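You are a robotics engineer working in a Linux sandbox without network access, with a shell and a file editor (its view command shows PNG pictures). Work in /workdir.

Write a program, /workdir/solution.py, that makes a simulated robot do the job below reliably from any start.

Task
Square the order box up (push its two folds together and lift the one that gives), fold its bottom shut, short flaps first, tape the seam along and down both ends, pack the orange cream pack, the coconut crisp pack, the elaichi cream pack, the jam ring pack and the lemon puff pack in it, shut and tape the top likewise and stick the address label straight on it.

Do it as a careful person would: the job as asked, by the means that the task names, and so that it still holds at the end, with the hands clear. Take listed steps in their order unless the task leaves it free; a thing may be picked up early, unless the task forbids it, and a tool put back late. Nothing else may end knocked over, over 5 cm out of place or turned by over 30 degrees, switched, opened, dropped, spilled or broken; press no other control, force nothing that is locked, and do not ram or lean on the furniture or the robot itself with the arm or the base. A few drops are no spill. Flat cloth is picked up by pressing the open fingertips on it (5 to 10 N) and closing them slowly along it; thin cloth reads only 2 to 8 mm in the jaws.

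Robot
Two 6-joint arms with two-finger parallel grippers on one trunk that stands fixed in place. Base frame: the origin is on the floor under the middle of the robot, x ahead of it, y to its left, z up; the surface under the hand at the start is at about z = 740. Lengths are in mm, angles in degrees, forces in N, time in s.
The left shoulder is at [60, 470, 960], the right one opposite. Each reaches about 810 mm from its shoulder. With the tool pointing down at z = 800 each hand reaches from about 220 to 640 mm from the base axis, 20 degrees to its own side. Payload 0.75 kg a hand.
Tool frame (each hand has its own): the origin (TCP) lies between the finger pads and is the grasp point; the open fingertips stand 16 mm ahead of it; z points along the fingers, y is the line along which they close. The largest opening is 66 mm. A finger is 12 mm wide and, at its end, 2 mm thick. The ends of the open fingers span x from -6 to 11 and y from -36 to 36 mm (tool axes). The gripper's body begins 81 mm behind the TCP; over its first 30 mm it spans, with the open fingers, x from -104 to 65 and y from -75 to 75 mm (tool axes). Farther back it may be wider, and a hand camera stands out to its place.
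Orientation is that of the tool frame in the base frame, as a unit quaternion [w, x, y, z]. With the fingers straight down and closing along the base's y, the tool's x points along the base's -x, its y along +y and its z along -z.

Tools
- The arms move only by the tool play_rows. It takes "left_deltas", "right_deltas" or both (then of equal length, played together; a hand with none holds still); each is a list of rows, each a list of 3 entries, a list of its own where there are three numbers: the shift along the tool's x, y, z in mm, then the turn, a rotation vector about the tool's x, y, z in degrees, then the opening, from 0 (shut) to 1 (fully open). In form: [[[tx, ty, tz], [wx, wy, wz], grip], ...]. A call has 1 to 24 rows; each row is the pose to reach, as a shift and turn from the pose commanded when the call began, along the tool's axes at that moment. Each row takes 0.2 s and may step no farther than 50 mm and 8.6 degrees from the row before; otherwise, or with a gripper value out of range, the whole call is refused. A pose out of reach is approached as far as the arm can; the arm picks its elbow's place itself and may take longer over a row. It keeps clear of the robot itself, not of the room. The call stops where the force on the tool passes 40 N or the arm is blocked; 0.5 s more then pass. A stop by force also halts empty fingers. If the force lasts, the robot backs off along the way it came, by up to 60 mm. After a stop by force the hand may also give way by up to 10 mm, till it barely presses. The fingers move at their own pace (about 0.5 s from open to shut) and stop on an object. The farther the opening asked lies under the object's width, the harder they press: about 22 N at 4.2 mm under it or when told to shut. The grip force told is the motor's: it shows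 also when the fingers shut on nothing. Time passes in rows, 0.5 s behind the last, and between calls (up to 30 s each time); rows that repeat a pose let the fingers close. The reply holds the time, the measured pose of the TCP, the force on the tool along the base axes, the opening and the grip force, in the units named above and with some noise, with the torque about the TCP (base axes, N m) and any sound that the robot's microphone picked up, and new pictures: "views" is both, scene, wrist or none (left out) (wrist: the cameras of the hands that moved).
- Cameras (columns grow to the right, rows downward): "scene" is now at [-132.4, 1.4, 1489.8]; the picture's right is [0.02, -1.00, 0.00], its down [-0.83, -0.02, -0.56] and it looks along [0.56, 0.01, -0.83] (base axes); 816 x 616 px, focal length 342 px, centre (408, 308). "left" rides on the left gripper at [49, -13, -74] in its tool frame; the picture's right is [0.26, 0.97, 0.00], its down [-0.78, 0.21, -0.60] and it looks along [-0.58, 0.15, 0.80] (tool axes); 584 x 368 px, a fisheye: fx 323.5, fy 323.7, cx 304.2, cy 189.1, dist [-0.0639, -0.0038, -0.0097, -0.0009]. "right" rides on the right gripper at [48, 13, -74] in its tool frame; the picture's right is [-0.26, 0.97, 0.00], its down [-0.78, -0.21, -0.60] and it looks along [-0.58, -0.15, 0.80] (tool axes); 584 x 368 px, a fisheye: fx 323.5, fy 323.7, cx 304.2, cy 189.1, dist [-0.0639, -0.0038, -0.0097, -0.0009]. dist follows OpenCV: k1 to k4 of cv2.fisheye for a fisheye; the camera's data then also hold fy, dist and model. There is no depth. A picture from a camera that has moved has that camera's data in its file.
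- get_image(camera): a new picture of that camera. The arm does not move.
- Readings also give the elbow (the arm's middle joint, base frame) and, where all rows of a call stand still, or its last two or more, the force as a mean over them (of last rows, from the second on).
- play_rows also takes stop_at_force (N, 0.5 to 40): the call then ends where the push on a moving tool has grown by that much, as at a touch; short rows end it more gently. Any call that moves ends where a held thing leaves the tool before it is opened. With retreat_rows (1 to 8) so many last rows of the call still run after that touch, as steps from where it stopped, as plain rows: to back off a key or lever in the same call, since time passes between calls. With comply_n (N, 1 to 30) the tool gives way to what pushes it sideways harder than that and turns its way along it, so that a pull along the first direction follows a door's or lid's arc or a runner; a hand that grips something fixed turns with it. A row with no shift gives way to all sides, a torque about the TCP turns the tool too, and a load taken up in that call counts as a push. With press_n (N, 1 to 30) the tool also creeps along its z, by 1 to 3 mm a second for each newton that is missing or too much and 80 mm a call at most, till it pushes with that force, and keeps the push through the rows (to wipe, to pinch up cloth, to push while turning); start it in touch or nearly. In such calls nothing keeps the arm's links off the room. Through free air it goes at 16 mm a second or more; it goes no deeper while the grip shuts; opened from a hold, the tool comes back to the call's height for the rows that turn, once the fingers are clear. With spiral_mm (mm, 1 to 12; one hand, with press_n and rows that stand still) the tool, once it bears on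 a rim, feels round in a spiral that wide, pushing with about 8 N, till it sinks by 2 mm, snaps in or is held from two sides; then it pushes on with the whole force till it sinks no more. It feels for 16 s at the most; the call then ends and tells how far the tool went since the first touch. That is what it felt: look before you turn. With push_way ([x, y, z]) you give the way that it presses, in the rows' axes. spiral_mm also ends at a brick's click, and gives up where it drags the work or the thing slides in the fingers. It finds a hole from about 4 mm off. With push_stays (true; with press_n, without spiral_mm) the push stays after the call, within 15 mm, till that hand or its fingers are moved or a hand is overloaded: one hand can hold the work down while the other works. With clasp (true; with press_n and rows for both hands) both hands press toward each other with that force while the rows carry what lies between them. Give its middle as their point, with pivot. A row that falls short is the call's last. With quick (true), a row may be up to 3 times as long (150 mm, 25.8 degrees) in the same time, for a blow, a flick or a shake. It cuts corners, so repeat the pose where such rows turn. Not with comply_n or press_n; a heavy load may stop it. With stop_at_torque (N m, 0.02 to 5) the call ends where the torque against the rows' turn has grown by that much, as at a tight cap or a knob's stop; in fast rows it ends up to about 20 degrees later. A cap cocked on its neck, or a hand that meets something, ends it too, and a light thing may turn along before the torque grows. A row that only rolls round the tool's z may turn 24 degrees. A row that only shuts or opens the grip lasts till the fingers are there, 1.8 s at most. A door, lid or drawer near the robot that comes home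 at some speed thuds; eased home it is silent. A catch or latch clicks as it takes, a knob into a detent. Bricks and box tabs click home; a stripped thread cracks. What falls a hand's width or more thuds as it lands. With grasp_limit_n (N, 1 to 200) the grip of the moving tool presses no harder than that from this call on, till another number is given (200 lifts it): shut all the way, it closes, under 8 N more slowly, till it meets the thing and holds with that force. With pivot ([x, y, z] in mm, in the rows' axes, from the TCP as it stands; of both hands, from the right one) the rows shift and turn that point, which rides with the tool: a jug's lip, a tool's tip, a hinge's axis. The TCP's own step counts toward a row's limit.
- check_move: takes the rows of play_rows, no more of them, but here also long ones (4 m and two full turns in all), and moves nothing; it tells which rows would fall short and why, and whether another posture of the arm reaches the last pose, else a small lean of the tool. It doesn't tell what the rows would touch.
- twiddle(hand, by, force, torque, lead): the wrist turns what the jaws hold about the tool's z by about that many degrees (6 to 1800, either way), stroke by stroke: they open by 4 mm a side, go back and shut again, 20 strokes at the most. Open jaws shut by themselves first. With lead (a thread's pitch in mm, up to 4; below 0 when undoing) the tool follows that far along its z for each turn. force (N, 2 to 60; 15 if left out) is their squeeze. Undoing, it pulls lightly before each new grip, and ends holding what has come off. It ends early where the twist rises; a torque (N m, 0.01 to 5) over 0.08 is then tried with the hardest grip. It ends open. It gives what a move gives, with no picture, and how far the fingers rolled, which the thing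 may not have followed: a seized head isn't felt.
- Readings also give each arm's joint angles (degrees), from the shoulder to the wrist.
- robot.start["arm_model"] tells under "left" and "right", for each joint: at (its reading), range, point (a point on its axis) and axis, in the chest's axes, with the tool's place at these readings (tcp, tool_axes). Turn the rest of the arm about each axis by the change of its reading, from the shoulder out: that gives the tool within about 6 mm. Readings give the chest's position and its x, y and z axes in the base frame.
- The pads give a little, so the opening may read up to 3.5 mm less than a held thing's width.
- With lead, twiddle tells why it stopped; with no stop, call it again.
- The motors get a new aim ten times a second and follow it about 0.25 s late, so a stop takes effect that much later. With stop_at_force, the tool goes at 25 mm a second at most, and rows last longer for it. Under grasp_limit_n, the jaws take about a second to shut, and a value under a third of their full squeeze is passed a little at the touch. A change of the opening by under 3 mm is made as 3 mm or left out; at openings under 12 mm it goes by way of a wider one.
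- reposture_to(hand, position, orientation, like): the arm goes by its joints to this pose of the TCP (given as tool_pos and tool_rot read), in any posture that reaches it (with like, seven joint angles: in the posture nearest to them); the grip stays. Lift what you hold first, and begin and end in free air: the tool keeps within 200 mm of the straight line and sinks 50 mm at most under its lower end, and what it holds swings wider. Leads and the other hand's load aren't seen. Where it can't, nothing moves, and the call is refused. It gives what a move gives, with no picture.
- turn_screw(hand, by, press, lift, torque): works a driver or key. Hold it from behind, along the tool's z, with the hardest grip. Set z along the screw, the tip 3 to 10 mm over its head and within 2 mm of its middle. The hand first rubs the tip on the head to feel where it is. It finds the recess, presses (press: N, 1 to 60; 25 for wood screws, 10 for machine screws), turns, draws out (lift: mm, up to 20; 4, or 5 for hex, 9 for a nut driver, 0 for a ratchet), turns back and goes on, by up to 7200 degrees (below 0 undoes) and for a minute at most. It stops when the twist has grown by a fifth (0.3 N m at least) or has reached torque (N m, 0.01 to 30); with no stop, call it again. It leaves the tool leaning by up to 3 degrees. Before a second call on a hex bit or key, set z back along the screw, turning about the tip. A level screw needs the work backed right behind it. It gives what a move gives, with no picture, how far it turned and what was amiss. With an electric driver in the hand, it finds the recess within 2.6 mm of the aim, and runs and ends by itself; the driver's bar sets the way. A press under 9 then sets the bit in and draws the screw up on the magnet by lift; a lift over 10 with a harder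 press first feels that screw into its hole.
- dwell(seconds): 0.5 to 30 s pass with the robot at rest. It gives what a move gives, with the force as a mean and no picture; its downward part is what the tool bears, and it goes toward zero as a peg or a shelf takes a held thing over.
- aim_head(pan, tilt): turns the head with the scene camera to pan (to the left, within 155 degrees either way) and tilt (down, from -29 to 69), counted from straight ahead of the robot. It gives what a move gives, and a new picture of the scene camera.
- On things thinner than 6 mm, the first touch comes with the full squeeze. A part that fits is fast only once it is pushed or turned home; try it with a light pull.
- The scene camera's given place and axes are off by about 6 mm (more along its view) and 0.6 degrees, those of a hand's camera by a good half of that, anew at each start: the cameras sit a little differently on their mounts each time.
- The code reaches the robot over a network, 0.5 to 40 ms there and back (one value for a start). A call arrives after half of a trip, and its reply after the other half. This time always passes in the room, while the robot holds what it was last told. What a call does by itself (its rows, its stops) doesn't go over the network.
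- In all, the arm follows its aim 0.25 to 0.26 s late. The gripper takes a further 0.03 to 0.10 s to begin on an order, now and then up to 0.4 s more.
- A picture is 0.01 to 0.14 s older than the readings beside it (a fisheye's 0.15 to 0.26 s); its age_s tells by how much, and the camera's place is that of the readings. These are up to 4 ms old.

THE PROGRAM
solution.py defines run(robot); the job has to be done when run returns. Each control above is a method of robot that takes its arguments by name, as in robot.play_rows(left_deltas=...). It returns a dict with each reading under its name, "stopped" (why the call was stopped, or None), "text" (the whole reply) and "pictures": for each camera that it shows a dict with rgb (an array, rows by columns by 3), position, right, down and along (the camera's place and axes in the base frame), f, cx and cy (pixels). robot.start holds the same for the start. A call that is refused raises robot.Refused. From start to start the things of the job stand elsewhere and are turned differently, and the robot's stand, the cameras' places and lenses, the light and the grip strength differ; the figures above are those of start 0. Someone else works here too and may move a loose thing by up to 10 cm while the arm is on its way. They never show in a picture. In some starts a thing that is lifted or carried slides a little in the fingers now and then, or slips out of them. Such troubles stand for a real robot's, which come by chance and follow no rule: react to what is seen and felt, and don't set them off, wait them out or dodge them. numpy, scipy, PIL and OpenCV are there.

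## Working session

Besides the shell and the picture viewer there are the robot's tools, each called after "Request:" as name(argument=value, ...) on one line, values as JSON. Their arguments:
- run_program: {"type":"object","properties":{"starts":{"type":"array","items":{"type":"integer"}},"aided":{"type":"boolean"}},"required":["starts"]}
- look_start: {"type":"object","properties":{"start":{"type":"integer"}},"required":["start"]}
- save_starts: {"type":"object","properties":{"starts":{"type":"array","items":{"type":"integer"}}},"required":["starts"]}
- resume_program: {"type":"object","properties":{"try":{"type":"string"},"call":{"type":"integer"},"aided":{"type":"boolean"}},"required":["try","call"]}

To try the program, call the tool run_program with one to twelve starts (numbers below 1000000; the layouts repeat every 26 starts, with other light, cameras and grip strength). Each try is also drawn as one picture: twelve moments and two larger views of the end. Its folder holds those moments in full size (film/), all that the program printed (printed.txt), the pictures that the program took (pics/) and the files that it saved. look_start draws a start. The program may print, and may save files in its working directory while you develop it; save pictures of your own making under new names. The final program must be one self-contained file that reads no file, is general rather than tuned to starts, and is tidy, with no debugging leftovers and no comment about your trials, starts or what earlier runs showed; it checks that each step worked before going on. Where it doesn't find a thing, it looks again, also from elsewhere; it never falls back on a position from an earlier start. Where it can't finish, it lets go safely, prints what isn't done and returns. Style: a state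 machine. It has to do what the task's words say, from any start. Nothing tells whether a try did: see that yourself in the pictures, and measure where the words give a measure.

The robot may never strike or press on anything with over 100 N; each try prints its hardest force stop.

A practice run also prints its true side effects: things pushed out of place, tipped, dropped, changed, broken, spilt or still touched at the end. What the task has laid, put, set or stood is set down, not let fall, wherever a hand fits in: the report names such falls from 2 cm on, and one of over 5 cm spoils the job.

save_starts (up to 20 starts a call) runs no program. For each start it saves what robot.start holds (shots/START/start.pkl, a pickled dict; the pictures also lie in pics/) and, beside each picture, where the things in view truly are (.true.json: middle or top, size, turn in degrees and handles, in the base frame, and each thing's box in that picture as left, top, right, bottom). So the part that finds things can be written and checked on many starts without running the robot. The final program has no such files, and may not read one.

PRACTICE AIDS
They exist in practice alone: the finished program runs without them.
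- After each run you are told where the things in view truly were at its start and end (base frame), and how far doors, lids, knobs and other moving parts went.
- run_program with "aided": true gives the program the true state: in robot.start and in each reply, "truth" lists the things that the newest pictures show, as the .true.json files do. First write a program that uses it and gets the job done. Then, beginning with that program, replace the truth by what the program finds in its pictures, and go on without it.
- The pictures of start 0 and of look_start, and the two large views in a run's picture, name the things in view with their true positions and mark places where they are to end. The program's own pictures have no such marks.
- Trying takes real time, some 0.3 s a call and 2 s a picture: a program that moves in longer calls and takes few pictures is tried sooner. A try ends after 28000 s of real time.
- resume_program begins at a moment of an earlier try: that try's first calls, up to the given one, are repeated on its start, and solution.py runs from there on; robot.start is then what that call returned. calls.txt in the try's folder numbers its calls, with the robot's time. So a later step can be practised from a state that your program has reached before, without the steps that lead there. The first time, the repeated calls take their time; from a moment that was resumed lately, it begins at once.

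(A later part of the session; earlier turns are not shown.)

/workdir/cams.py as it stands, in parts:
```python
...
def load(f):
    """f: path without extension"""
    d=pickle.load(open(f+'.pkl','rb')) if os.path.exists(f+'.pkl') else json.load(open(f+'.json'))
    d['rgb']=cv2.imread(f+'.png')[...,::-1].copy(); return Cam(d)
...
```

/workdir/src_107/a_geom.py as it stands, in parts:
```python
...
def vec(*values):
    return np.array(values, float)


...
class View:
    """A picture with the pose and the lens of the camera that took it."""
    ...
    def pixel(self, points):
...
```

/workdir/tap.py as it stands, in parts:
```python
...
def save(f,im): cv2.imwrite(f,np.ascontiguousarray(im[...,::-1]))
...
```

Request:
run_program(starts=[1012,1013,1014,1015,1016,1017,1018,1019,1020,1021,1022,1023])

```text
start 1012: the program ran to its end; ended at 1493 s after 967 calls; force stops 0; side effects: none; picture: runs/108_start1012/film.png
truly, at the start (base frame, mm): orange cream pack middle [363.0, 368.0, 766.0], turned -91.0 degrees; order box inside top [435.0, 127.0, 833.0], turned -90.0 degrees; coconut crisp pack middle [427.0, 372.0, 766.0], turned -94.0 degrees; elaichi cream pack middle [491.0, 363.0, 766.0], turned -90.0 degrees; jam ring pack middle [555.0, 367.0, 766.0], turned -93.0 degrees; lemon puff pack middle [619.0, 358.0, 766.0], turned -91.0 degrees; address label middle [702.0, -189.0, 815.0], turned -90.0 degrees; order box back bottom flap middle [382.0, -53.0, 752.0], turned to 0.0 degrees (shut 90.0, open 0.0); order box back wall middle [481.0, -54.0, 752.0], turned to 178.0 degrees (shut 90.0, open 0.0); order box front bottom flap middle [383.0, 127.0, 742.0], turned to 0.0 degrees (shut 90.0, open 0.0); order box left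 bottom flap middle [387.0, 167.0, 749.0], turned to 0.0 degrees (shut 90.0, open 0.0); order box left wall middle [482.0, 166.0, 749.0], turned to 2.0 degrees (shut 90.0, open 0.0); order box back top flap middle [579.0, -54.0, 752.0], turned to 0.0 degrees (shut 90.0, open 0.0); order tray middle [491.0, 366.0, 746.0], turned -92.0 degrees; order box front top flap middle [581.0, 126.0, 742.0], turned to 0.0 degrees (shut 90.0, open 0.0); red tape gun middle [474.0, -280.0, 769.0], turned -3.0 degrees
truly, at the end (base frame, mm): order box middle [501.0, 28.0, 795.0], turned -88.0 degrees; orange cream pack middle [422.0, -77.0, 769.0], turned 2.0 degrees; order box inside top [410.0, 25.0, 748.0], turned -88.0 degrees; coconut crisp pack middle [420.0, -19.0, 769.0], turned 2.0 degrees; jam ring pack middle [421.0, -23.0, 813.0], turned 3.0 degrees; lemon puff pack middle [418.0, 40.0, 809.0], turned 3.0 degrees; address label middle [453.0, 25.0, 850.0], turned 2.0 degrees
truly, parts that move: order box back bottom flap turns from 90 (shut) to 0 (open) degrees: 0 at the start, 0 to 90.3 on the way, 90 at the end; order box back wall turns from 90 (shut) to 0 (open) degrees: 178 at the start, 45 to 178 on the way, 88.2 at the end; order box front bottom flap turns from 90 (shut) to 0 (open) degrees: 0 at the start, 0 to 90.3 on the way, 90 at the end; order box left bottom flap turns from 90 (shut) to 0 (open) degrees: 0 at the start, -5.2 to 144.8 on the way, 89.7 at the end; order box left wall turns from 90 (shut) to 0 (open) degrees: 2 at the start, 2 to 135 on the way, 91.8 at the end; order box back top flap turns from 90 (shut) to 0 (open) degrees: 0 at the start, -1.2 to 90.3 on the way, 89.7 at the end; order box front top flap turns from 90 (shut)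 to 0 (open) degrees: 0 at the start, -0.2 to 90.2 on the way, 90.1 at the end; order box left top flap turns from 90 (shut) to 0 (open) degrees: 0 at the start, -5.3 to 144.4 on the way, 89.9 at the end
The box is packed, taped and labelled.

start 1013: the program ran to its end; ended at 1495 s after 960 calls; force stops 0; side effects: none; picture: runs/108_start1013/film.png
truly, at the start (base frame, mm): order box middle [457.0, 83.0, 742.0], turned -94.0 degrees; orange cream pack middle [353.0, 387.0, 766.0], turned -85.0 degrees; order box inside top [410.0, 86.0, 833.0], turned -94.0 degrees; coconut crisp pack middle [417.0, 398.0, 766.0], turned -88.0 degrees; elaichi cream pack middle [481.0, 397.0, 766.0], turned -84.0 degrees; jam ring pack middle [544.0, 408.0, 766.0], turned -87.0 degrees; lemon puff pack middle [609.0, 406.0, 766.0], turned -85.0 degrees; address label middle [687.0, -190.0, 815.0], turned -90.0 degrees; order box back bottom flap middle [346.0, -90.0, 752.0], turned to 0.0 degrees (shut 90.0, open 0.0); order box front bottom flap middle [358.0, 89.0, 742.0], turned to 0.0 degrees (shut 90.0, open 0.0); order box left bottom flap middle [365.0, 129.0, 749.0], turned to 0.0 degrees (shut 90.0, open 0.0); order box back wall middle [445.0, -97.0, 752.0], turned to 178.0 degrees (shut 90.0, open 0.0); order box left wall middle [460.0, 123.0, 749.0], turned to 2.0 degrees (shut 90.0, open 0.0); order tray middle [481.0, 400.0, 746.0], turned -86.0 degrees; order box back top flap middle [543.0, -104.0, 752.0], turned to 0.0 degrees (shut 90.0, open 0.0); order box front top flap middle [556.0, 76.0, 742.0], turned to 0.0 degrees (shut 90.0, open 0.0)
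truly, at the end (base frame, mm): order box middle [513.0, 18.0, 795.0], turned -90.0 degrees; orange cream pack middle [435.0, -86.0, 769.0], turned -1.0 degrees; order box inside top [421.0, 17.0, 748.0], turned -90.0 degrees; coconut crisp pack middle [435.0, -26.0, 769.0], turned 0.0 degrees; jam ring pack middle [434.0, -29.0, 813.0], turned 0.0 degrees; lemon puff pack middle [431.0, 33.0, 809.0], turned -1.0 degrees; address label middle [470.0, 22.0, 851.0], turned 0.0 degrees; order tray middle [481.0, 400.0, 746.0], turned -86.0 degrees; red tape gun middle [472.0, -323.0, 769.0], turned 26.0 degrees
truly, parts that move: order box back bottom flap turns from 90 (shut) to 0 (open) degrees: 0 at the start, 0 to 90.3 on the way, 90 at the end; order box front bottom flap turns from 90 (shut) to 0 (open) degrees: 0 at the start, 0 to 90.3 on the way, 90 at the end; order box left bottom flap turns from 90 (shut) to 0 (open) degrees: 0 at the start, -5.6 to 145 on the way, 89.7 at the end; order box back wall turns from 90 (shut) to 0 (open) degrees: 178 at the start, 45 to 178 on the way, 88.3 at the end; order box left wall turns from 90 (shut) to 0 (open) degrees: 2 at the start, 2 to 135 on the way, 91.7 at the end; order box back top flap turns from 90 (shut) to 0 (open) degrees: 0 at the start, -1.3 to 90.3 on the way, 89.7 at the end; order box front top flap turns from 90 (shut) to 0 (open) degrees: 0 at the start, -0.4 to 90.2 on the way, 90.1 at the end; order box left top flap turns from 90 (shut) to 0 (open) degrees: 0 at the start, -5.7 to 144.5 on the way, 89.8 at the end
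pack: the coconut crisp pack has been moved
The box is packed, taped and labelled.

start 1014: the program ran to its end; ended at 1493 s after 969 calls; force stops 0; side effects: none; picture: runs/108_start1014/film.png
truly, at the start (base frame, mm): orange cream pack middle [373.0, 400.0, 766.0], turned -94.0 degrees; order box inside top [425.0, 98.0, 833.0], turned -98.0 degrees; coconut crisp pack middle [437.0, 401.0, 766.0], turned -97.0 degrees; elaichi cream pack middle [500.0, 389.0, 766.0], turned -93.0 degrees; jam ring pack middle [565.0, 390.0, 766.0], turned -96.0 degrees; lemon puff pack middle [628.0, 378.0, 766.0], turned -94.0 degrees; address label middle [687.0, -190.0, 815.0], turned -90.0 degrees; order box back bottom flap middle [350.0, -73.0, 752.0], turned to 0.0 degrees (shut 90.0, open 0.0); order box front bottom flap middle [373.0, 105.0, 742.0], turned to 0.0 degrees (shut 90.0, open 0.0); order box back wall middle [448.0, -86.0, 752.0], turned to 178.0 degrees (shut 90.0, open 0.0); order box left bottom flap middle [383.0, 144.0, 749.0], turned to 0.0 degrees (shut 90.0, open 0.0); order tray middle [501.0, 392.0, 746.0], turned -95.0 degrees; order box left wall middle [477.0, 132.0, 749.0], turned to 2.0 degrees (shut 90.0, open 0.0); order box back top flap middle [546.0, -99.0, 752.0], turned to 0.0 degrees (shut 90.0, open 0.0); order box front top flap middle [569.0, 79.0, 742.0], turned to 0.0 degrees (shut 90.0, open 0.0); order box left top flap middle [571.0, 119.0, 749.0], turned to 0.0 degrees (shut 90.0, open 0.0)
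truly, at the end (base frame, mm): order box middle [498.0, 50.0, 795.0], turned -90.0 degrees; orange cream pack middle [414.0, -51.0, 769.0], turned 0.0 degrees; coconut crisp pack middle [416.0, 7.0, 769.0], turned 0.0 degrees; jam ring pack middle [414.0, 1.0, 813.0], turned 1.0 degrees; lemon puff pack middle [416.0, 68.0, 809.0], turned 1.0 degrees; address label middle [449.0, 47.0, 850.0], turned -1.0 degrees; order tray middle [501.0, 392.0, 746.0], turned -95.0 degrees
truly, parts that move: order box back bottom flap turns from 90 (shut) to 0 (open) degrees: 0 at the start, 0 to 90.3 on the way, 90 at the end; order box front bottom flap turns from 90 (shut) to 0 (open) degrees: 0 at the start, 0 to 90.3 on the way, 90 at the end; order box back wall turns from 90 (shut) to 0 (open) degrees: 178 at the start, 45 to 178 on the way, 88.4 at the end; order box left bottom flap turns from 90 (shut) to 0 (open) degrees: 0 at the start, -4.7 to 145.2 on the way, 89.7 at the end; order box left wall turns from 90 (shut) to 0 (open) degrees: 2 at the start, 2 to 135 on the way, 91.6 at the end; order box back top flap turns from 90 (shut) to 0 (open) degrees: 0 at the start, -1.4 to 90.3 on the way, 89.7 at the end; order box front top flap turns from 90 (shut) to 0 (open) degrees: 0 at the start, -1.2 to 90.3 on the way, 90.1 at the end; order box left top flap turns from 90 (shut) to 0 (open) degrees: 0 at the start, -5.7 to 144.8 on the way, 89.8 at the end
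pack: the lemon puff pack has been moved
The box is packed, taped and labelled.

start 1015: the program ran to its end; ended at 1457 s after 938 calls; force stops 0; side effects: none; picture: runs/108_start1015/film.png
truly, at the start (base frame, mm): order box middle [421.0, 104.0, 742.0], turned -84.0 degrees; orange cream pack middle [313.0, 355.0, 766.0], turned -84.0 degrees; order box inside top [374.0, 100.0, 833.0], turned -84.0 degrees; coconut crisp pack middle [376.0, 367.0, 766.0], turned -87.0 degrees; elaichi cream pack middle [440.0, 367.0, 766.0], turned -83.0 degrees; jam ring pack middle [503.0, 379.0, 766.0], turned -86.0 degrees; lemon puff pack middle [568.0, 379.0, 766.0], turned -84.0 degrees; address label middle [637.0, -190.0, 815.0], turned -90.0 degrees; order box front bottom flap middle [322.0, 94.0, 742.0], turned to 0.0 degrees (shut 90.0, open 0.0); order box back bottom flap middle [340.0, -85.0, 752.0], turned to 0.0 degrees (shut 90.0, open 0.0); order box left bottom flap middle [322.0, 135.0, 749.0], turned to 0.0 degrees (shut 90.0, open 0.0); order box back wall middle [438.0, -75.0, 752.0], turned to 178.0 degrees (shut 90.0, open 0.0); order box left wall middle [417.0, 144.0, 749.0], turned to 2.0 degrees (shut 90.0, open 0.0); order tray middle [440.0, 370.0, 746.0], turned -85.0 degrees; order box front top flap middle [519.0, 114.0, 742.0], turned to 0.0 degrees (shut 90.0, open 0.0); order box back top flap middle [537.0, -65.0, 752.0], turned to 0.0 degrees (shut 90.0, open 0.0)
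truly, at the end (base frame, mm): order box middle [499.0, 27.0, 795.0], turned -90.0 degrees; orange cream pack middle [419.0, -74.0, 769.0], turned 0.0 degrees; coconut crisp pack middle [417.0, -17.0, 769.0], turned 0.0 degrees; jam ring pack middle [421.0, -19.0, 813.0], turned -1.0 degrees; lemon puff pack middle [418.0, 43.0, 809.0], turned -1.0 degrees; address label middle [451.0, 28.0, 851.0], turned -1.0 degrees; order tray middle [440.0, 371.0, 746.0], turned -85.0 degrees; red tape gun middle [427.0, -326.0, 769.0], turned -9.0 degrees
truly, parts that move: order box front bottom flap turns from 90 (shut) to 0 (open) degrees: 0 at the start, 0 to 90.3 on the way, 90 at the end; order box back bottom flap turns from 90 (shut) to 0 (open) degrees: 0 at the start, 0 to 90.3 on the way, 90 at the end; order box left bottom flap turns from 90 (shut) to 0 (open) degrees: 0 at the start, -5.1 to 144.8 on the way, 89.7 at the end; order box back wall turns from 90 (shut) to 0 (open) degrees: 178 at the start, 45 to 178 on the way, 88.2 at the end; order box left wall turns from 90 (shut) to 0 (open) degrees: 2 at the start, 2 to 135 on the way, 91.8 at the end; order box front top flap turns from 90 (shut) to 0 (open) degrees: 0 at the start, -0.2 to 90.3 on the way, 90.1 at the end; order box back top flap turns from 90 (shut) to 0 (open) degrees: 0 at the start, -0.9 to 90.3 on the way, 89.6 at the end; order box left top flap turns from 90 (shut) to 0 (open) degrees: 0 at the start, -5.2 to 145.3 on the way, 89.8 at the end
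The box is packed, taped and labelled.

start 1016: the program ran to its end; ended at 1733 s after 1153 calls; force stops 0; side effects: none; picture: runs/108_start1016/film.png
truly, at the start (base frame, mm): order box middle [467.0, 104.0, 742.0], turned -82.0 degrees; orange cream pack middle [367.0, 371.0, 766.0], turned -84.0 degrees; order box inside top [420.0, 97.0, 833.0], turned -82.0 degrees; coconut crisp pack middle [431.0, 382.0, 766.0], turned -87.0 degrees; elaichi cream pack middle [495.0, 381.0, 766.0], turned -83.0 degrees; jam ring pack middle [558.0, 392.0, 766.0], turned -86.0 degrees; lemon puff pack middle [623.0, 392.0, 766.0], turned -84.0 degrees; address label middle [700.0, -189.0, 815.0], turned -91.0 degrees; order box back bottom flap middle [394.0, -89.0, 752.0], turned to 0.0 degrees (shut 90.0, open 0.0); order box front bottom flap middle [369.0, 90.0, 742.0], turned to 0.0 degrees (shut 90.0, open 0.0); order box left bottom flap middle [367.0, 130.0, 749.0], turned to 0.0 degrees (shut 90.0, open 0.0); order box back wall middle [492.0, -74.0, 752.0], turned to 178.0 degrees (shut 90.0, open 0.0); order box left wall middle [461.0, 143.0, 749.0], turned to 2.0 degrees (shut 90.0, open 0.0); order box back top flap middle [590.0, -60.0, 752.0], turned to 0.0 degrees (shut 90.0, open 0.0); order box front top flap middle [564.0, 118.0, 742.0], turned to 0.0 degrees (shut 90.0, open 0.0); order box left top flap middle [555.0, 157.0, 749.0], turned to 0.0 degrees (shut 90.0, open 0.0)
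truly, at the end (base frame, mm): order box middle [507.0, 31.0, 795.0], turned -93.0 degrees; orange cream pack middle [422.0, -68.0, 769.0], turned -5.0 degrees; coconut crisp pack middle [424.0, -10.0, 769.0], turned -2.0 degrees; jam ring pack middle [418.0, -12.0, 813.0], turned -2.0 degrees; lemon puff pack middle [422.0, 52.0, 809.0], turned -3.0 degrees; address label middle [459.0, 37.0, 850.0], turned -4.0 degrees; red tape gun middle [455.0, -341.0, 769.0], turned -1.0 degrees; order tray middle [495.0, 384.0, 746.0], turned -85.0 degrees
truly, parts that move: order box back bottom flap turns from 90 (shut) to 0 (open) degrees: 0 at the start, -1.5 to 90.3 on the way, 90 at the end; order box front bottom flap turns from 90 (shut) to 0 (open) degrees: 0 at the start, -1.2 to 90.3 on the way, 90 at the end; order box left bottom flap turns from 90 (shut) to 0 (open) degrees: 0 at the start, -4.5 to 144.5 on the way, 89.7 at the end; order box back wall turns from 90 (shut) to 0 (open) degrees: 178 at the start, 45 to 178 on the way, 88.3 at the end; order box left wall turns from 90 (shut) to 0 (open) degrees: 2 at the start, 2 to 135 on the way, 91.7 at the end; order box back top flap turns from 90 (shut) to 0 (open) degrees: 0 at the start, -1.5 to 90.3 on the way, 89.1 at the end; order box front top flap turns from 90 (shut) to 0 (open) degrees: 0 at the start, -0.5 to 90.3 on the way, 90 at the end; order box left top flap turns from 90 (shut) to 0 (open) degrees: 0 at the start, -6.6 to 144.3 on the way, 89.7 at the end
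pack: the coconut crisp pack has been moved
pack: stopped (left hand): the held thing left the tool
pack: stopped in row 3 (left hand): the held thing left the tool
Tape is missing: up first end
The box is packed, taped and labelled.

start 1017: the program ran to its end; ended at 1527 s after 1016 calls; force stops 0; side effects: none; picture: runs/108_start1017/film.png
truly, at the start (base frame, mm): order box middle [458.0, 117.0, 742.0], turned -89.0 degrees; orange cream pack middle [378.0, 402.0, 766.0], turned -94.0 degrees; order box inside top [411.0, 116.0, 833.0], turned -89.0 degrees; coconut crisp pack middle [442.0, 402.0, 766.0], turned -97.0 degrees; elaichi cream pack middle [505.0, 390.0, 766.0], turned -93.0 degrees; jam ring pack middle [570.0, 390.0, 766.0], turned -96.0 degrees; lemon puff pack middle [633.0, 379.0, 766.0], turned -94.0 degrees; address label middle [698.0, -193.0, 815.0], turned -91.0 degrees; order box back bottom flap middle [362.0, -64.0, 752.0], turned to 0.0 degrees (shut 90.0, open 0.0); order box back wall middle [460.0, -63.0, 752.0], turned to 178.0 degrees (shut 90.0, open 0.0); order box front bottom flap middle [359.0, 116.0, 742.0], turned to 0.0 degrees (shut 90.0, open 0.0); order box left bottom flap middle [362.0, 156.0, 749.0], turned to 0.0 degrees (shut 90.0, open 0.0); order box left wall middle [457.0, 157.0, 749.0], turned to 2.0 degrees (shut 90.0, open 0.0); order box back top flap middle [559.0, -61.0, 752.0], turned to 0.0 degrees (shut 90.0, open 0.0); order box front top flap middle [557.0, 119.0, 742.0], turned to 0.0 degrees (shut 90.0, open 0.0); order tray middle [506.0, 393.0, 746.0], turned -95.0 degrees
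truly, at the end (base frame, mm): order box middle [505.0, 38.0, 795.0], turned -92.0 degrees; orange cream pack middle [416.0, -62.0, 769.0], turned -4.0 degrees; coconut crisp pack middle [422.0, -5.0, 769.0], turned -3.0 degrees; jam ring pack middle [422.0, -7.0, 813.0], turned -1.0 degrees; lemon puff pack middle [427.0, 58.0, 809.0], turned -3.0 degrees; address label middle [458.0, 40.0, 851.0], turned -3.0 degrees
truly, parts that move: order box back bottom flap turns from 90 (shut) to 0 (open) degrees: 0 at the start, 0 to 90.3 on the way, 90 at the end; order box back wall turns from 90 (shut) to 0 (open) degrees: 178 at the start, 45 to 178 on the way, 88.2 at the end; order box front bottom flap turns from 90 (shut) to 0 (open) degrees: 0 at the start, 0 to 90.3 on the way, 90 at the end; order box left bottom flap turns from 90 (shut) to 0 (open) degrees: 0 at the start, -4.7 to 145.1 on the way, 89.7 at the end; order box left wall turns from 90 (shut) to 0 (open) degrees: 2 at the start, 2 to 135 on the way, 91.8 at the end; order box back top flap turns from 90 (shut) to 0 (open) degrees: 0 at the start, -2.2 to 90.3 on the way, 89.7 at the end; order box front top flap turns from 90 (shut) to 0 (open) degrees: 0 at the start, -0.4 to 90.3 on the way, 90.1 at the end; order box left top flap turns from 90 (shut) to 0 (open) degrees: 0 at the start, -5.7 to 144.9 on the way, 89.8 at the end
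pack: the coconut crisp pack has been moved
pack: stopped in row 4 (left hand): the held thing left the tool
The box is packed, taped and labelled.

start 1018: the program ran to its end; ended at 1500 s after 979 calls; force stops 0; side effects: none; picture: runs/108_start1018/film.png
truly, at the start (base frame, mm): order box middle [454.0, 129.0, 742.0], turned -93.0 degrees; orange cream pack middle [364.0, 377.0, 766.0], turned -88.0 degrees; order box inside top [407.0, 131.0, 833.0], turned -93.0 degrees; coconut crisp pack middle [428.0, 385.0, 766.0], turned -91.0 degrees; elaichi cream pack middle [492.0, 381.0, 766.0], turned -87.0 degrees; jam ring pack middle [556.0, 388.0, 766.0], turned -90.0 degrees; lemon puff pack middle [620.0, 384.0, 766.0], turned -88.0 degrees; address label middle [687.0, -190.0, 815.0], turned -90.0 degrees; order box back bottom flap middle [346.0, -46.0, 752.0], turned to 0.0 degrees (shut 90.0, open 0.0); order box back wall middle [445.0, -51.0, 752.0], turned to 178.0 degrees (shut 90.0, open 0.0); order box front bottom flap middle [355.0, 134.0, 742.0], turned to 0.0 degrees (shut 90.0, open 0.0); order box left bottom flap middle [361.0, 173.0, 749.0], turned to 0.0 degrees (shut 90.0, open 0.0); order box back top flap middle [543.0, -56.0, 752.0], turned to 0.0 degrees (shut 90.0, open 0.0); order tray middle [492.0, 384.0, 746.0], turned -89.0 degrees; order box left wall middle [456.0, 169.0, 749.0], turned to 2.0 degrees (shut 90.0, open 0.0); order box front top flap middle [553.0, 124.0, 742.0], turned to 0.0 degrees (shut 90.0, open 0.0)
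truly, at the end (base frame, mm): order box middle [499.0, 22.0, 795.0], turned -90.0 degrees; orange cream pack middle [416.0, -80.0, 769.0], turned -1.0 degrees; coconut crisp pack middle [419.0, -21.0, 769.0], turned 0.0 degrees; jam ring pack middle [418.0, -25.0, 813.0], turned 1.0 degrees; lemon puff pack middle [414.0, 40.0, 809.0], turned 1.0 degrees; address label middle [455.0, 26.0, 850.0], turned -1.0 degrees; order tray middle [492.0, 384.0, 746.0], turned -89.0 degrees
truly, parts that move: order box back bottom flap turns from 90 (shut) to 0 (open) degrees: 0 at the start, 0 to 90.3 on the way, 90 at the end; order box back wall turns from 90 (shut) to 0 (open) degrees: 178 at the start, 45.2 to 178 on the way, 88.2 at the end; order box front bottom flap turns from 90 (shut) to 0 (open) degrees: 0 at the start, 0 to 90.3 on the way, 90 at the end; order box left bottom flap turns from 90 (shut) to 0 (open) degrees: 0 at the start, -5.4 to 145.1 on the way, 89.7 at the end; order box back top flap turns from 90 (shut) to 0 (open) degrees: 0 at the start, -2.3 to 90.3 on the way, 89.7 at the end; order box left wall turns from 90 (shut) to 0 (open) degrees: 2 at the start, 2 to 134.8 on the way, 91.8 at the end; order box front top flap turns from 90 (shut) to 0 (open) degrees: 0 at the start, -0.9 to 90.3 on the way, 90.1 at the end; order box left top flap turns from 90 (shut) to 0 (open) degrees: 0 at the start, -6.1 to 144.9 on the way, 89.8 at the end
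pack: the lemon puff pack has been moved
The box is packed, taped and labelled.

start 1019: the program ran to its end; ended at 1578 s after 1039 calls; force stops 0; side effects: none; picture: runs/108_start1019/film.png
truly, at the start (base frame, mm): order box middle [420.0, 103.0, 742.0], turned -90.0 degrees; orange cream pack middle [312.0, 357.0, 766.0], turned -85.0 degrees; order box inside top [373.0, 102.0, 833.0], turned -90.0 degrees; coconut crisp pack middle [375.0, 368.0, 766.0], turned -88.0 degrees; elaichi cream pack middle [440.0, 366.0, 766.0], turned -84.0 degrees; jam ring pack middle [503.0, 376.0, 766.0], turned -87.0 degrees; lemon puff pack middle [567.0, 375.0, 766.0], turned -85.0 degrees; address label middle [637.0, -190.0, 815.0], turned -90.0 degrees; order box back bottom flap middle [322.0, -78.0, 752.0], turned to 0.0 degrees (shut 90.0, open 0.0); order box back wall middle [421.0, -77.0, 752.0], turned to 178.0 degrees (shut 90.0, open 0.0); order box front bottom flap middle [321.0, 102.0, 742.0], turned to 0.0 degrees (shut 90.0, open 0.0); order box left bottom flap middle [325.0, 142.0, 749.0], turned to 0.0 degrees (shut 90.0, open 0.0); order box left wall middle [420.0, 143.0, 749.0], turned to 2.0 degrees (shut 90.0, open 0.0); order tray middle [439.0, 369.0, 746.0], turned -86.0 degrees; order box back top flap middle [520.0, -77.0, 752.0], turned to 0.0 degrees (shut 90.0, open 0.0); order box front top flap middle [519.0, 103.0, 742.0], turned to 0.0 degrees (shut 90.0, open 0.0)
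truly, at the end (base frame, mm): order box middle [504.0, 16.0, 795.0], turned -90.0 degrees; orange cream pack middle [427.0, -88.0, 769.0], turned -2.0 degrees; order box inside top [412.0, 16.0, 748.0], turned -90.0 degrees; coconut crisp pack middle [428.0, -30.0, 769.0], turned 0.0 degrees; jam ring pack middle [422.0, -33.0, 813.0], turned -1.0 degrees; lemon puff pack middle [422.0, 30.0, 809.0], turned 0.0 degrees; address label middle [460.0, 19.0, 851.0], turned -1.0 degrees; order tray middle [439.0, 369.0, 746.0], turned -86.0 degrees
truly, parts that move: order box back bottom flap turns from 90 (shut) to 0 (open) degrees: 0 at the start, -0.6 to 90.3 on the way, 90 at the end; order box back wall turns from 90 (shut) to 0 (open) degrees: 178 at the start, 45 to 178 on the way, 88.3 at the end; order box front bottom flap turns from 90 (shut) to 0 (open) degrees: 0 at the start, -0.4 to 90.3 on the way, 90 at the end; order box left bottom flap turns from 90 (shut) to 0 (open) degrees: 0 at the start, -5.3 to 145.1 on the way, 89.7 at the end; order box left wall turns from 90 (shut) to 0 (open) degrees: 2 at the start, 2 to 135 on the way, 91.7 at the end; order box back top flap turns from 90 (shut) to 0 (open) degrees: 0 at the start, -0.6 to 90.3 on the way, 89.7 at the end; order box front top flap turns from 90 (shut) to 0 (open) degrees: 0 at the start, -0.7 to 90.3 on the way, 90.1 at the end; order box left top flap turns from 90 (shut) to 0 (open) degrees: 0 at the start, -5.6 to 144.9 on the way, 89.9 at the end
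pack: stopped in row 6 (left hand): the held thing left the tool
pack: the jam ring pack has been moved
The box is packed, taped and labelled.

start 1020: the program ran to its end; ended at 1466 s after 964 calls; force stops 0; side effects: none; picture: runs/108_start1020/film.png
truly, at the start (base frame, mm): order box middle [422.0, 193.0, 742.0], turned -88.0 degrees; orange cream pack middle [325.0, 427.0, 766.0], turned -84.0 degrees; order box inside top [375.0, 192.0, 833.0], turned -88.0 degrees; coconut crisp pack middle [388.0, 439.0, 766.0], turned -87.0 degrees; elaichi cream pack middle [452.0, 439.0, 766.0], turned -83.0 degrees; jam ring pack middle [515.0, 450.0, 766.0], turned -86.0 degrees; lemon puff pack middle [580.0, 450.0, 766.0], turned -84.0 degrees; address label middle [637.0, -140.0, 815.0], turned -90.0 degrees; order box back bottom flap middle [328.0, 11.0, 752.0], turned to 0.0 degrees (shut 90.0, open 0.0); order box back wall middle [427.0, 13.0, 752.0], turned to 178.0 degrees (shut 90.0, open 0.0); order tray middle [452.0, 442.0, 746.0], turned -85.0 degrees; order box back top flap middle [526.0, 16.0, 752.0], turned to 0.0 degrees (shut 90.0, open 0.0); order box front bottom flap middle [323.0, 190.0, 742.0], turned to 0.0 degrees (shut 90.0, open 0.0); order box left wall middle [421.0, 233.0, 749.0], turned to 2.0 degrees (shut 90.0, open 0.0); order box left bottom flap middle [326.0, 231.0, 749.0], turned to 0.0 degrees (shut 90.0, open 0.0); order box left top flap middle [516.0, 236.0, 749.0], turned to 0.0 degrees (shut 90.0, open 0.0)
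truly, at the end (base frame, mm): order box middle [505.0, 26.0, 795.0], turned -94.0 degrees; orange cream pack middle [418.0, -73.0, 769.0], turned -4.0 degrees; coconut crisp pack middle [424.0, -15.0, 769.0], turned -3.0 degrees; jam ring pack middle [423.0, -16.0, 813.0], turned -3.0 degrees; lemon puff pack middle [426.0, 44.0, 809.0], turned -3.0 degrees; address label middle [456.0, 35.0, 850.0], turned -4.0 degrees; order tray middle [452.0, 442.0, 746.0], turned -85.0 degrees; red tape gun middle [418.0, -271.0, 769.0], turned -25.0 degrees
truly, parts that move: order box back bottom flap turns from 90 (shut) to 0 (open) degrees: 0 at the start, 0 to 90.3 on the way, 90 at the end; order box back wall turns from 90 (shut) to 0 (open) degrees: 178 at the start, 45 to 178 on the way, 89 at the end; order box back top flap turns from 90 (shut) to 0 (open) degrees: 0 at the start, -2.8 to 90.3 on the way, 89.7 at the end; order box front bottom flap turns from 90 (shut) to 0 (open) degrees: 0 at the start, 0 to 90.3 on the way, 90 at the end; order box left wall turns from 90 (shut) to 0 (open) degrees: 2 at the start, 2 to 135 on the way, 91 at the end; order box left bottom flap turns from 90 (shut) to 0 (open) degrees: 0 at the start, -4.1 to 145.1 on the way, 89.7 at the end; order box left top flap turns from 90 (shut) to 0 (open) degrees: 0 at the start, -4.2 to 145.3 on the way, 89.9 at the end; order box front top flap turns from 90 (shut) to 0 (open) degrees: 0 at the start, -0.4 to 90.3 on the way, 90.1 at the end
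The box is packed, taped and labelled.

start 1021: the program ran to its end; ended at 1484 s after 951 calls; force stops 0; side effects: none; picture: runs/108_start1021/film.png
truly, at the start (base frame, mm): order box middle [406.0, 130.0, 742.0], turned -100.0 degrees; orange cream pack middle [321.0, 413.0, 766.0], turned -86.0 degrees; order box inside top [360.0, 138.0, 833.0], turned -100.0 degrees; coconut crisp pack middle [385.0, 422.0, 766.0], turned -89.0 degrees; elaichi cream pack middle [449.0, 420.0, 766.0], turned -85.0 degrees; jam ring pack middle [512.0, 429.0, 766.0], turned -88.0 degrees; lemon puff pack middle [577.0, 426.0, 766.0], turned -86.0 degrees; address label middle [660.0, -140.0, 815.0], turned -95.0 degrees; order box back bottom flap middle [279.0, -31.0, 752.0], turned to 0.0 degrees (shut 90.0, open 0.0); order box back wall middle [376.0, -48.0, 752.0], turned to 178.0 degrees (shut 90.0, open 0.0); order box front bottom flap middle [309.0, 146.0, 742.0], turned to 0.0 degrees (shut 90.0, open 0.0); order box left bottom flap middle [319.0, 185.0, 749.0], turned to 0.0 degrees (shut 90.0, open 0.0); order box left wall middle [413.0, 169.0, 749.0], turned to 2.0 degrees (shut 90.0, open 0.0); order box back top flap middle [474.0, -64.0, 752.0], turned to 0.0 degrees (shut 90.0, open 0.0); order box front top flap middle [504.0, 113.0, 742.0], turned to 0.0 degrees (shut 90.0, open 0.0); order box left top flap middle [507.0, 153.0, 749.0], turned to 0.0 degrees (shut 90.0, open 0.0)
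truly, at the end (base frame, mm): order box middle [498.0, 33.0, 795.0], turned -89.0 degrees; orange cream pack middle [415.0, -72.0, 769.0], turned -1.0 degrees; coconut crisp pack middle [417.0, -15.0, 769.0], turned 1.0 degrees; jam ring pack middle [419.0, -17.0, 813.0], turned 1.0 degrees; lemon puff pack middle [413.0, 46.0, 809.0], turned 1.0 degrees; address label middle [450.0, 36.0, 851.0], turned 1.0 degrees; order tray middle [449.0, 423.0, 746.0], turned -87.0 degrees
truly, parts that move: order box back bottom flap turns from 90 (shut) to 0 (open) degrees: 0 at the start, 0 to 90.3 on the way, 90 at the end; order box back wall turns from 90 (shut) to 0 (open) degrees: 178 at the start, 45 to 178 on the way, 88.3 at the end; order box front bottom flap turns from 90 (shut) to 0 (open) degrees: 0 at the start, 0 to 90.3 on the way, 90 at the end; order box left bottom flap turns from 90 (shut) to 0 (open) degrees: 0 at the start, -4.6 to 144.9 on the way, 89.7 at the end; order box left wall turns from 90 (shut) to 0 (open) degrees: 2 at the start, 2 to 135 on the way, 91.7 at the end; order box back top flap turns from 90 (shut) to 0 (open) degrees: 0 at the start, -0.8 to 90.3 on the way, 89.7 at the end; order box front top flap turns from 90 (shut) to 0 (open) degrees: 0 at the start, -1.3 to 90.2 on the way, 90.1 at the end; order box left top flap turns from 90 (shut) to 0 (open) degrees: 0 at the start, -5.4 to 144.8 on the way, 89.8 at the end
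The box is packed, taped and labelled.

start 1022: the program ran to its end; ended at 1487 s after 969 calls; force stops 0; side effects: none; picture: runs/108_start1022/film.png
truly, at the start (base frame, mm): order box middle [454.0, 101.0, 742.0], turned -86.0 degrees; orange cream pack middle [377.0, 357.0, 766.0], turned -81.0 degrees; order box inside top [407.0, 98.0, 833.0], turned -86.0 degrees; coconut crisp pack middle [440.0, 371.0, 766.0], turned -84.0 degrees; elaichi cream pack middle [504.0, 374.0, 766.0], turned -80.0 degrees; jam ring pack middle [567.0, 388.0, 766.0], turned -83.0 degrees; lemon puff pack middle [631.0, 391.0, 766.0], turned -81.0 degrees; address label middle [680.0, -188.0, 815.0], turned -90.0 degrees; order box back bottom flap middle [367.0, -85.0, 752.0], turned to 0.0 degrees (shut 90.0, open 0.0); order box front bottom flap middle [356.0, 94.0, 742.0], turned to 0.0 degrees (shut 90.0, open 0.0); order box left bottom flap middle [357.0, 134.0, 749.0], turned to 0.0 degrees (shut 90.0, open 0.0); order box back wall middle [466.0, -79.0, 752.0], turned to 178.0 degrees (shut 90.0, open 0.0); order box left wall middle [452.0, 141.0, 749.0], turned to 2.0 degrees (shut 90.0, open 0.0); order box back top flap middle [565.0, -73.0, 752.0], turned to 0.0 degrees (shut 90.0, open 0.0); order box front top flap middle [553.0, 107.0, 742.0], turned to 0.0 degrees (shut 90.0, open 0.0); order box left top flap middle [546.0, 147.0, 749.0], turned to 0.0 degrees (shut 90.0, open 0.0)
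truly, at the end (base frame, mm): order box middle [500.0, 39.0, 795.0], turned -88.0 degrees; orange cream pack middle [418.0, -64.0, 769.0], turned 2.0 degrees; coconut crisp pack middle [417.0, -7.0, 769.0], turned 1.0 degrees; jam ring pack middle [420.0, -12.0, 813.0], turned 2.0 degrees; lemon puff pack middle [415.0, 54.0, 809.0], turned 3.0 degrees; address label middle [451.0, 41.0, 851.0], turned 1.0 degrees
truly, parts that move: order box back bottom flap turns from 90 (shut) to 0 (open) degrees: 0 at the start, 0 to 90.3 on the way, 90 at the end; order box front bottom flap turns from 90 (shut) to 0 (open) degrees: 0 at the start, 0 to 90.3 on the way, 90 at the end; order box left bottom flap turns from 90 (shut) to 0 (open) degrees: 0 at the start, -5 to 144.9 on the way, 89.7 at the end; order box back wall turns from 90 (shut) to 0 (open) degrees: 178 at the start, 45 to 178 on the way, 88.2 at the end; order box left wall turns from 90 (shut) to 0 (open) degrees: 2 at the start, 2 to 135 on the way, 91.8 at the end; order box back top flap turns from 90 (shut) to 0 (open) degrees: 0 at the start, -0.9 to 90.3 on the way, 89.7 at the end; order box front top flap turns from 90 (shut) to 0 (open) degrees: 0 at the start, -0.3 to 90.3 on the way, 90.1 at the end; order box left top flap turns from 90 (shut) to 0 (open) degrees: 0 at the start, -5.4 to 144.7 on the way, 89.8 at the end
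tape_seam: stopped (right hand): the held thing left the tool
The box is packed, taped and labelled.

start 1023: the program ran to its end; ended at 1433 s after 936 calls; force stops 0; side effects: none; picture: runs/108_start1023/film.png
truly, at the start (base frame, mm): order box middle [463.0, 106.0, 742.0], turned -86.0 degrees; orange cream pack middle [348.0, 369.0, 766.0], turned -89.0 degrees; order box inside top [416.0, 103.0, 833.0], turned -86.0 degrees; coconut crisp pack middle [412.0, 375.0, 766.0], turned -92.0 degrees; elaichi cream pack middle [476.0, 370.0, 766.0], turned -88.0 degrees; jam ring pack middle [540.0, 376.0, 766.0], turned -91.0 degrees; lemon puff pack middle [604.0, 370.0, 766.0], turned -89.0 degrees; address label middle [698.0, -192.0, 815.0], turned -89.0 degrees; order box back bottom flap middle [377.0, -80.0, 752.0], turned to 0.0 degrees (shut 90.0, open 0.0); order box back wall middle [475.0, -73.0, 752.0], turned to 178.0 degrees (shut 90.0, open 0.0); order tray middle [476.0, 373.0, 746.0], turned -90.0 degrees; order box front bottom flap middle [364.0, 100.0, 742.0], turned to 0.0 degrees (shut 90.0, open 0.0); order box left bottom flap middle [365.0, 140.0, 749.0], turned to 0.0 degrees (shut 90.0, open 0.0); order box left wall middle [460.0, 146.0, 749.0], turned to 2.0 degrees (shut 90.0, open 0.0); order box back top flap middle [574.0, -66.0, 752.0], turned to 0.0 degrees (shut 90.0, open 0.0); order box front top flap middle [561.0, 113.0, 742.0], turned to 0.0 degrees (shut 90.0, open 0.0)
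truly, at the end (base frame, mm): order box middle [505.0, 37.0, 795.0], turned -87.0 degrees; orange cream pack middle [430.0, -70.0, 769.0], turned 1.0 degrees; coconut crisp pack middle [431.0, -11.0, 769.0], turned 3.0 degrees; jam ring pack middle [427.0, -15.0, 813.0], turned 2.0 degrees; lemon puff pack middle [423.0, 48.0, 809.0], turned 3.0 degrees; address label middle [458.0, 39.0, 851.0], turned 3.0 degrees; order tray middle [475.0, 374.0, 746.0], turned -90.0 degrees
truly, parts that move: order box back bottom flap turns from 90 (shut) to 0 (open) degrees: 0 at the start, -0.1 to 90.3 on the way, 90 at the end; order box back wall turns from 90 (shut) to 0 (open) degrees: 178 at the start, 45 to 178 on the way, 88.3 at the end; order box front bottom flap turns from 90 (shut) to 0 (open) degrees: 0 at the start, 0 to 90.3 on the way, 90 at the end; order box left bottom flap turns from 90 (shut) to 0 (open) degrees: 0 at the start, -3.9 to 145.2 on the way, 89.7 at the end; order box left wall turns from 90 (shut) to 0 (open) degrees: 2 at the start, 2 to 135 on the way, 91.7 at the end; order box back top flap turns from 90 (shut) to 0 (open) degrees: 0 at the start, -2.4 to 90.3 on the way, 89.7 at the end; order box front top flap turns from 90 (shut) to 0 (open) degrees: 0 at the start, -0.8 to 90.2 on the way, 90 at the end; order box left top flap turns from 90 (shut) to 0 (open) degrees: 0 at the start, -5 to 144.9 on the way, 89.8 at the end
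The box is packed, taped and labelled.
```

```bash
cd /workdir && python tmp/final.py 108 && cmp solution.py runs/108_start1023/solution.py && cmp solution.py runs/107_start1000/solution.py && echo "solution.py is the tested file"; grep -n "#" solution.py | grep -iv "^[0-9]*: *# -" | cut -c1-170 | grep -i "start [0-9]\|run [0-9]\|trial\|earlier\|debug\|todo"; grep -c "" solution.py
```

```text
solution.py is the tested file
2448
```

View /workdir/tmp/m.png

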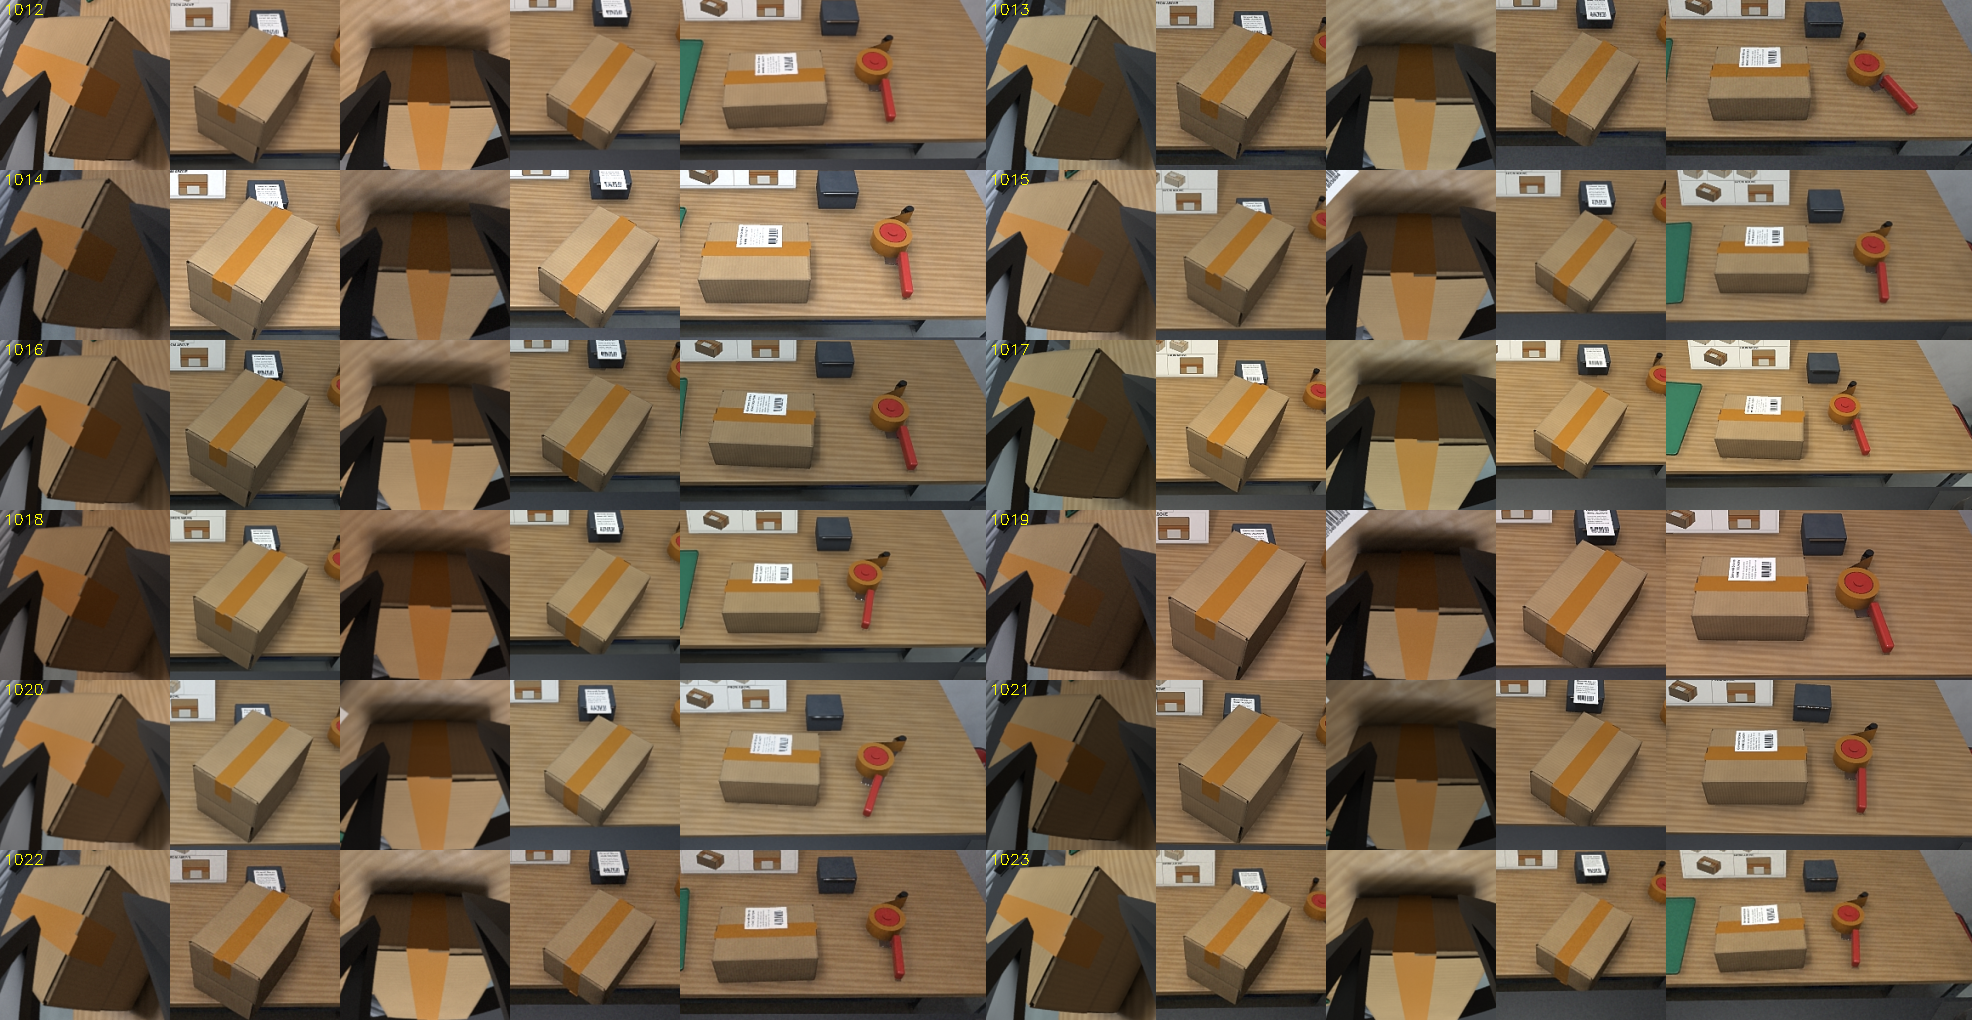

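```bash
cd /workdir && python - <<'EOF'
import sys,glob,json; sys.path.insert(0,'.')
from tap import *
from PIL import Image
def ld(f):
    j=json.load(open(f[:-4]+'.json')); j['rgb']=np.array(Image.open(f).convert('RGB')); return View(j)
ims=[]
for d in sorted(glob.glob('runs/10[78]_*'),key=lambda d:int(d.split('start')[-1])):
    f=sorted(glob.glob(d+'/pics/*scene.png'),key=lambda f:int(f.split('/')[-1].split('_')[0]))[-1]
    s=ld(f); x,y=s.pixel(vec(470,230,760)).astype(int)
    m=np.ascontiguousarray(cv2.resize(s.rgb[max(0,y-110):y+110,max(0,x-190):x+190],(285,165),interpolation=cv2.INTER_AREA)); cv2.putText(m,d[-4:],(3,14),0,.5,(255,255,0),1); ims.append(m)
Image.fromarray(np.vstack([np.hstack(ims[i:i+6]) for i in range(0,24,6)])).save('tmp/m.png')
EOF
cat runs/10[78]_*/printed.txt | grep -v "^The box is" | sed -E 's/in row [0-9]+ //; s/the [a-z]+ [a-z]+ pack/a pack/' | cut -c1-90 | sort | uniq -c
```

```text
      3 Tape is missing: up first end
      9 pack: a pack has been moved
      4 pack: stopped (left hand): the held thing left the tool
      1 park_gun: stopped (right hand): the force on the tool passed its limit at 40 N (the readin
      1 return_gun: stopped (right hand): the force on the tool passed its limit at 40 N (the read
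      2 tape_seam: stopped (right hand): the held thing left the tool
      1 tape_seam: the tape has not caught on the flaps
```

View /workdir/tmp/m.png

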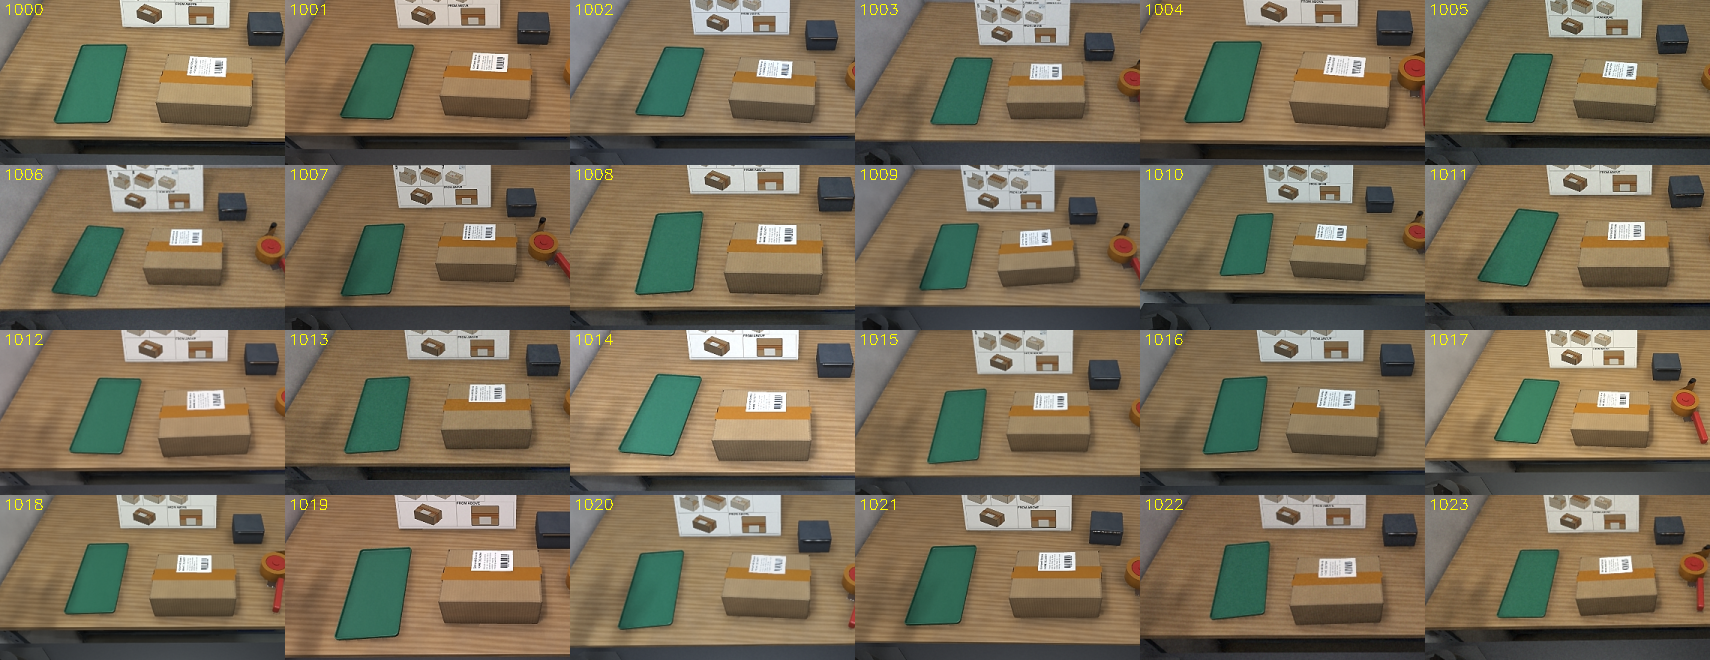

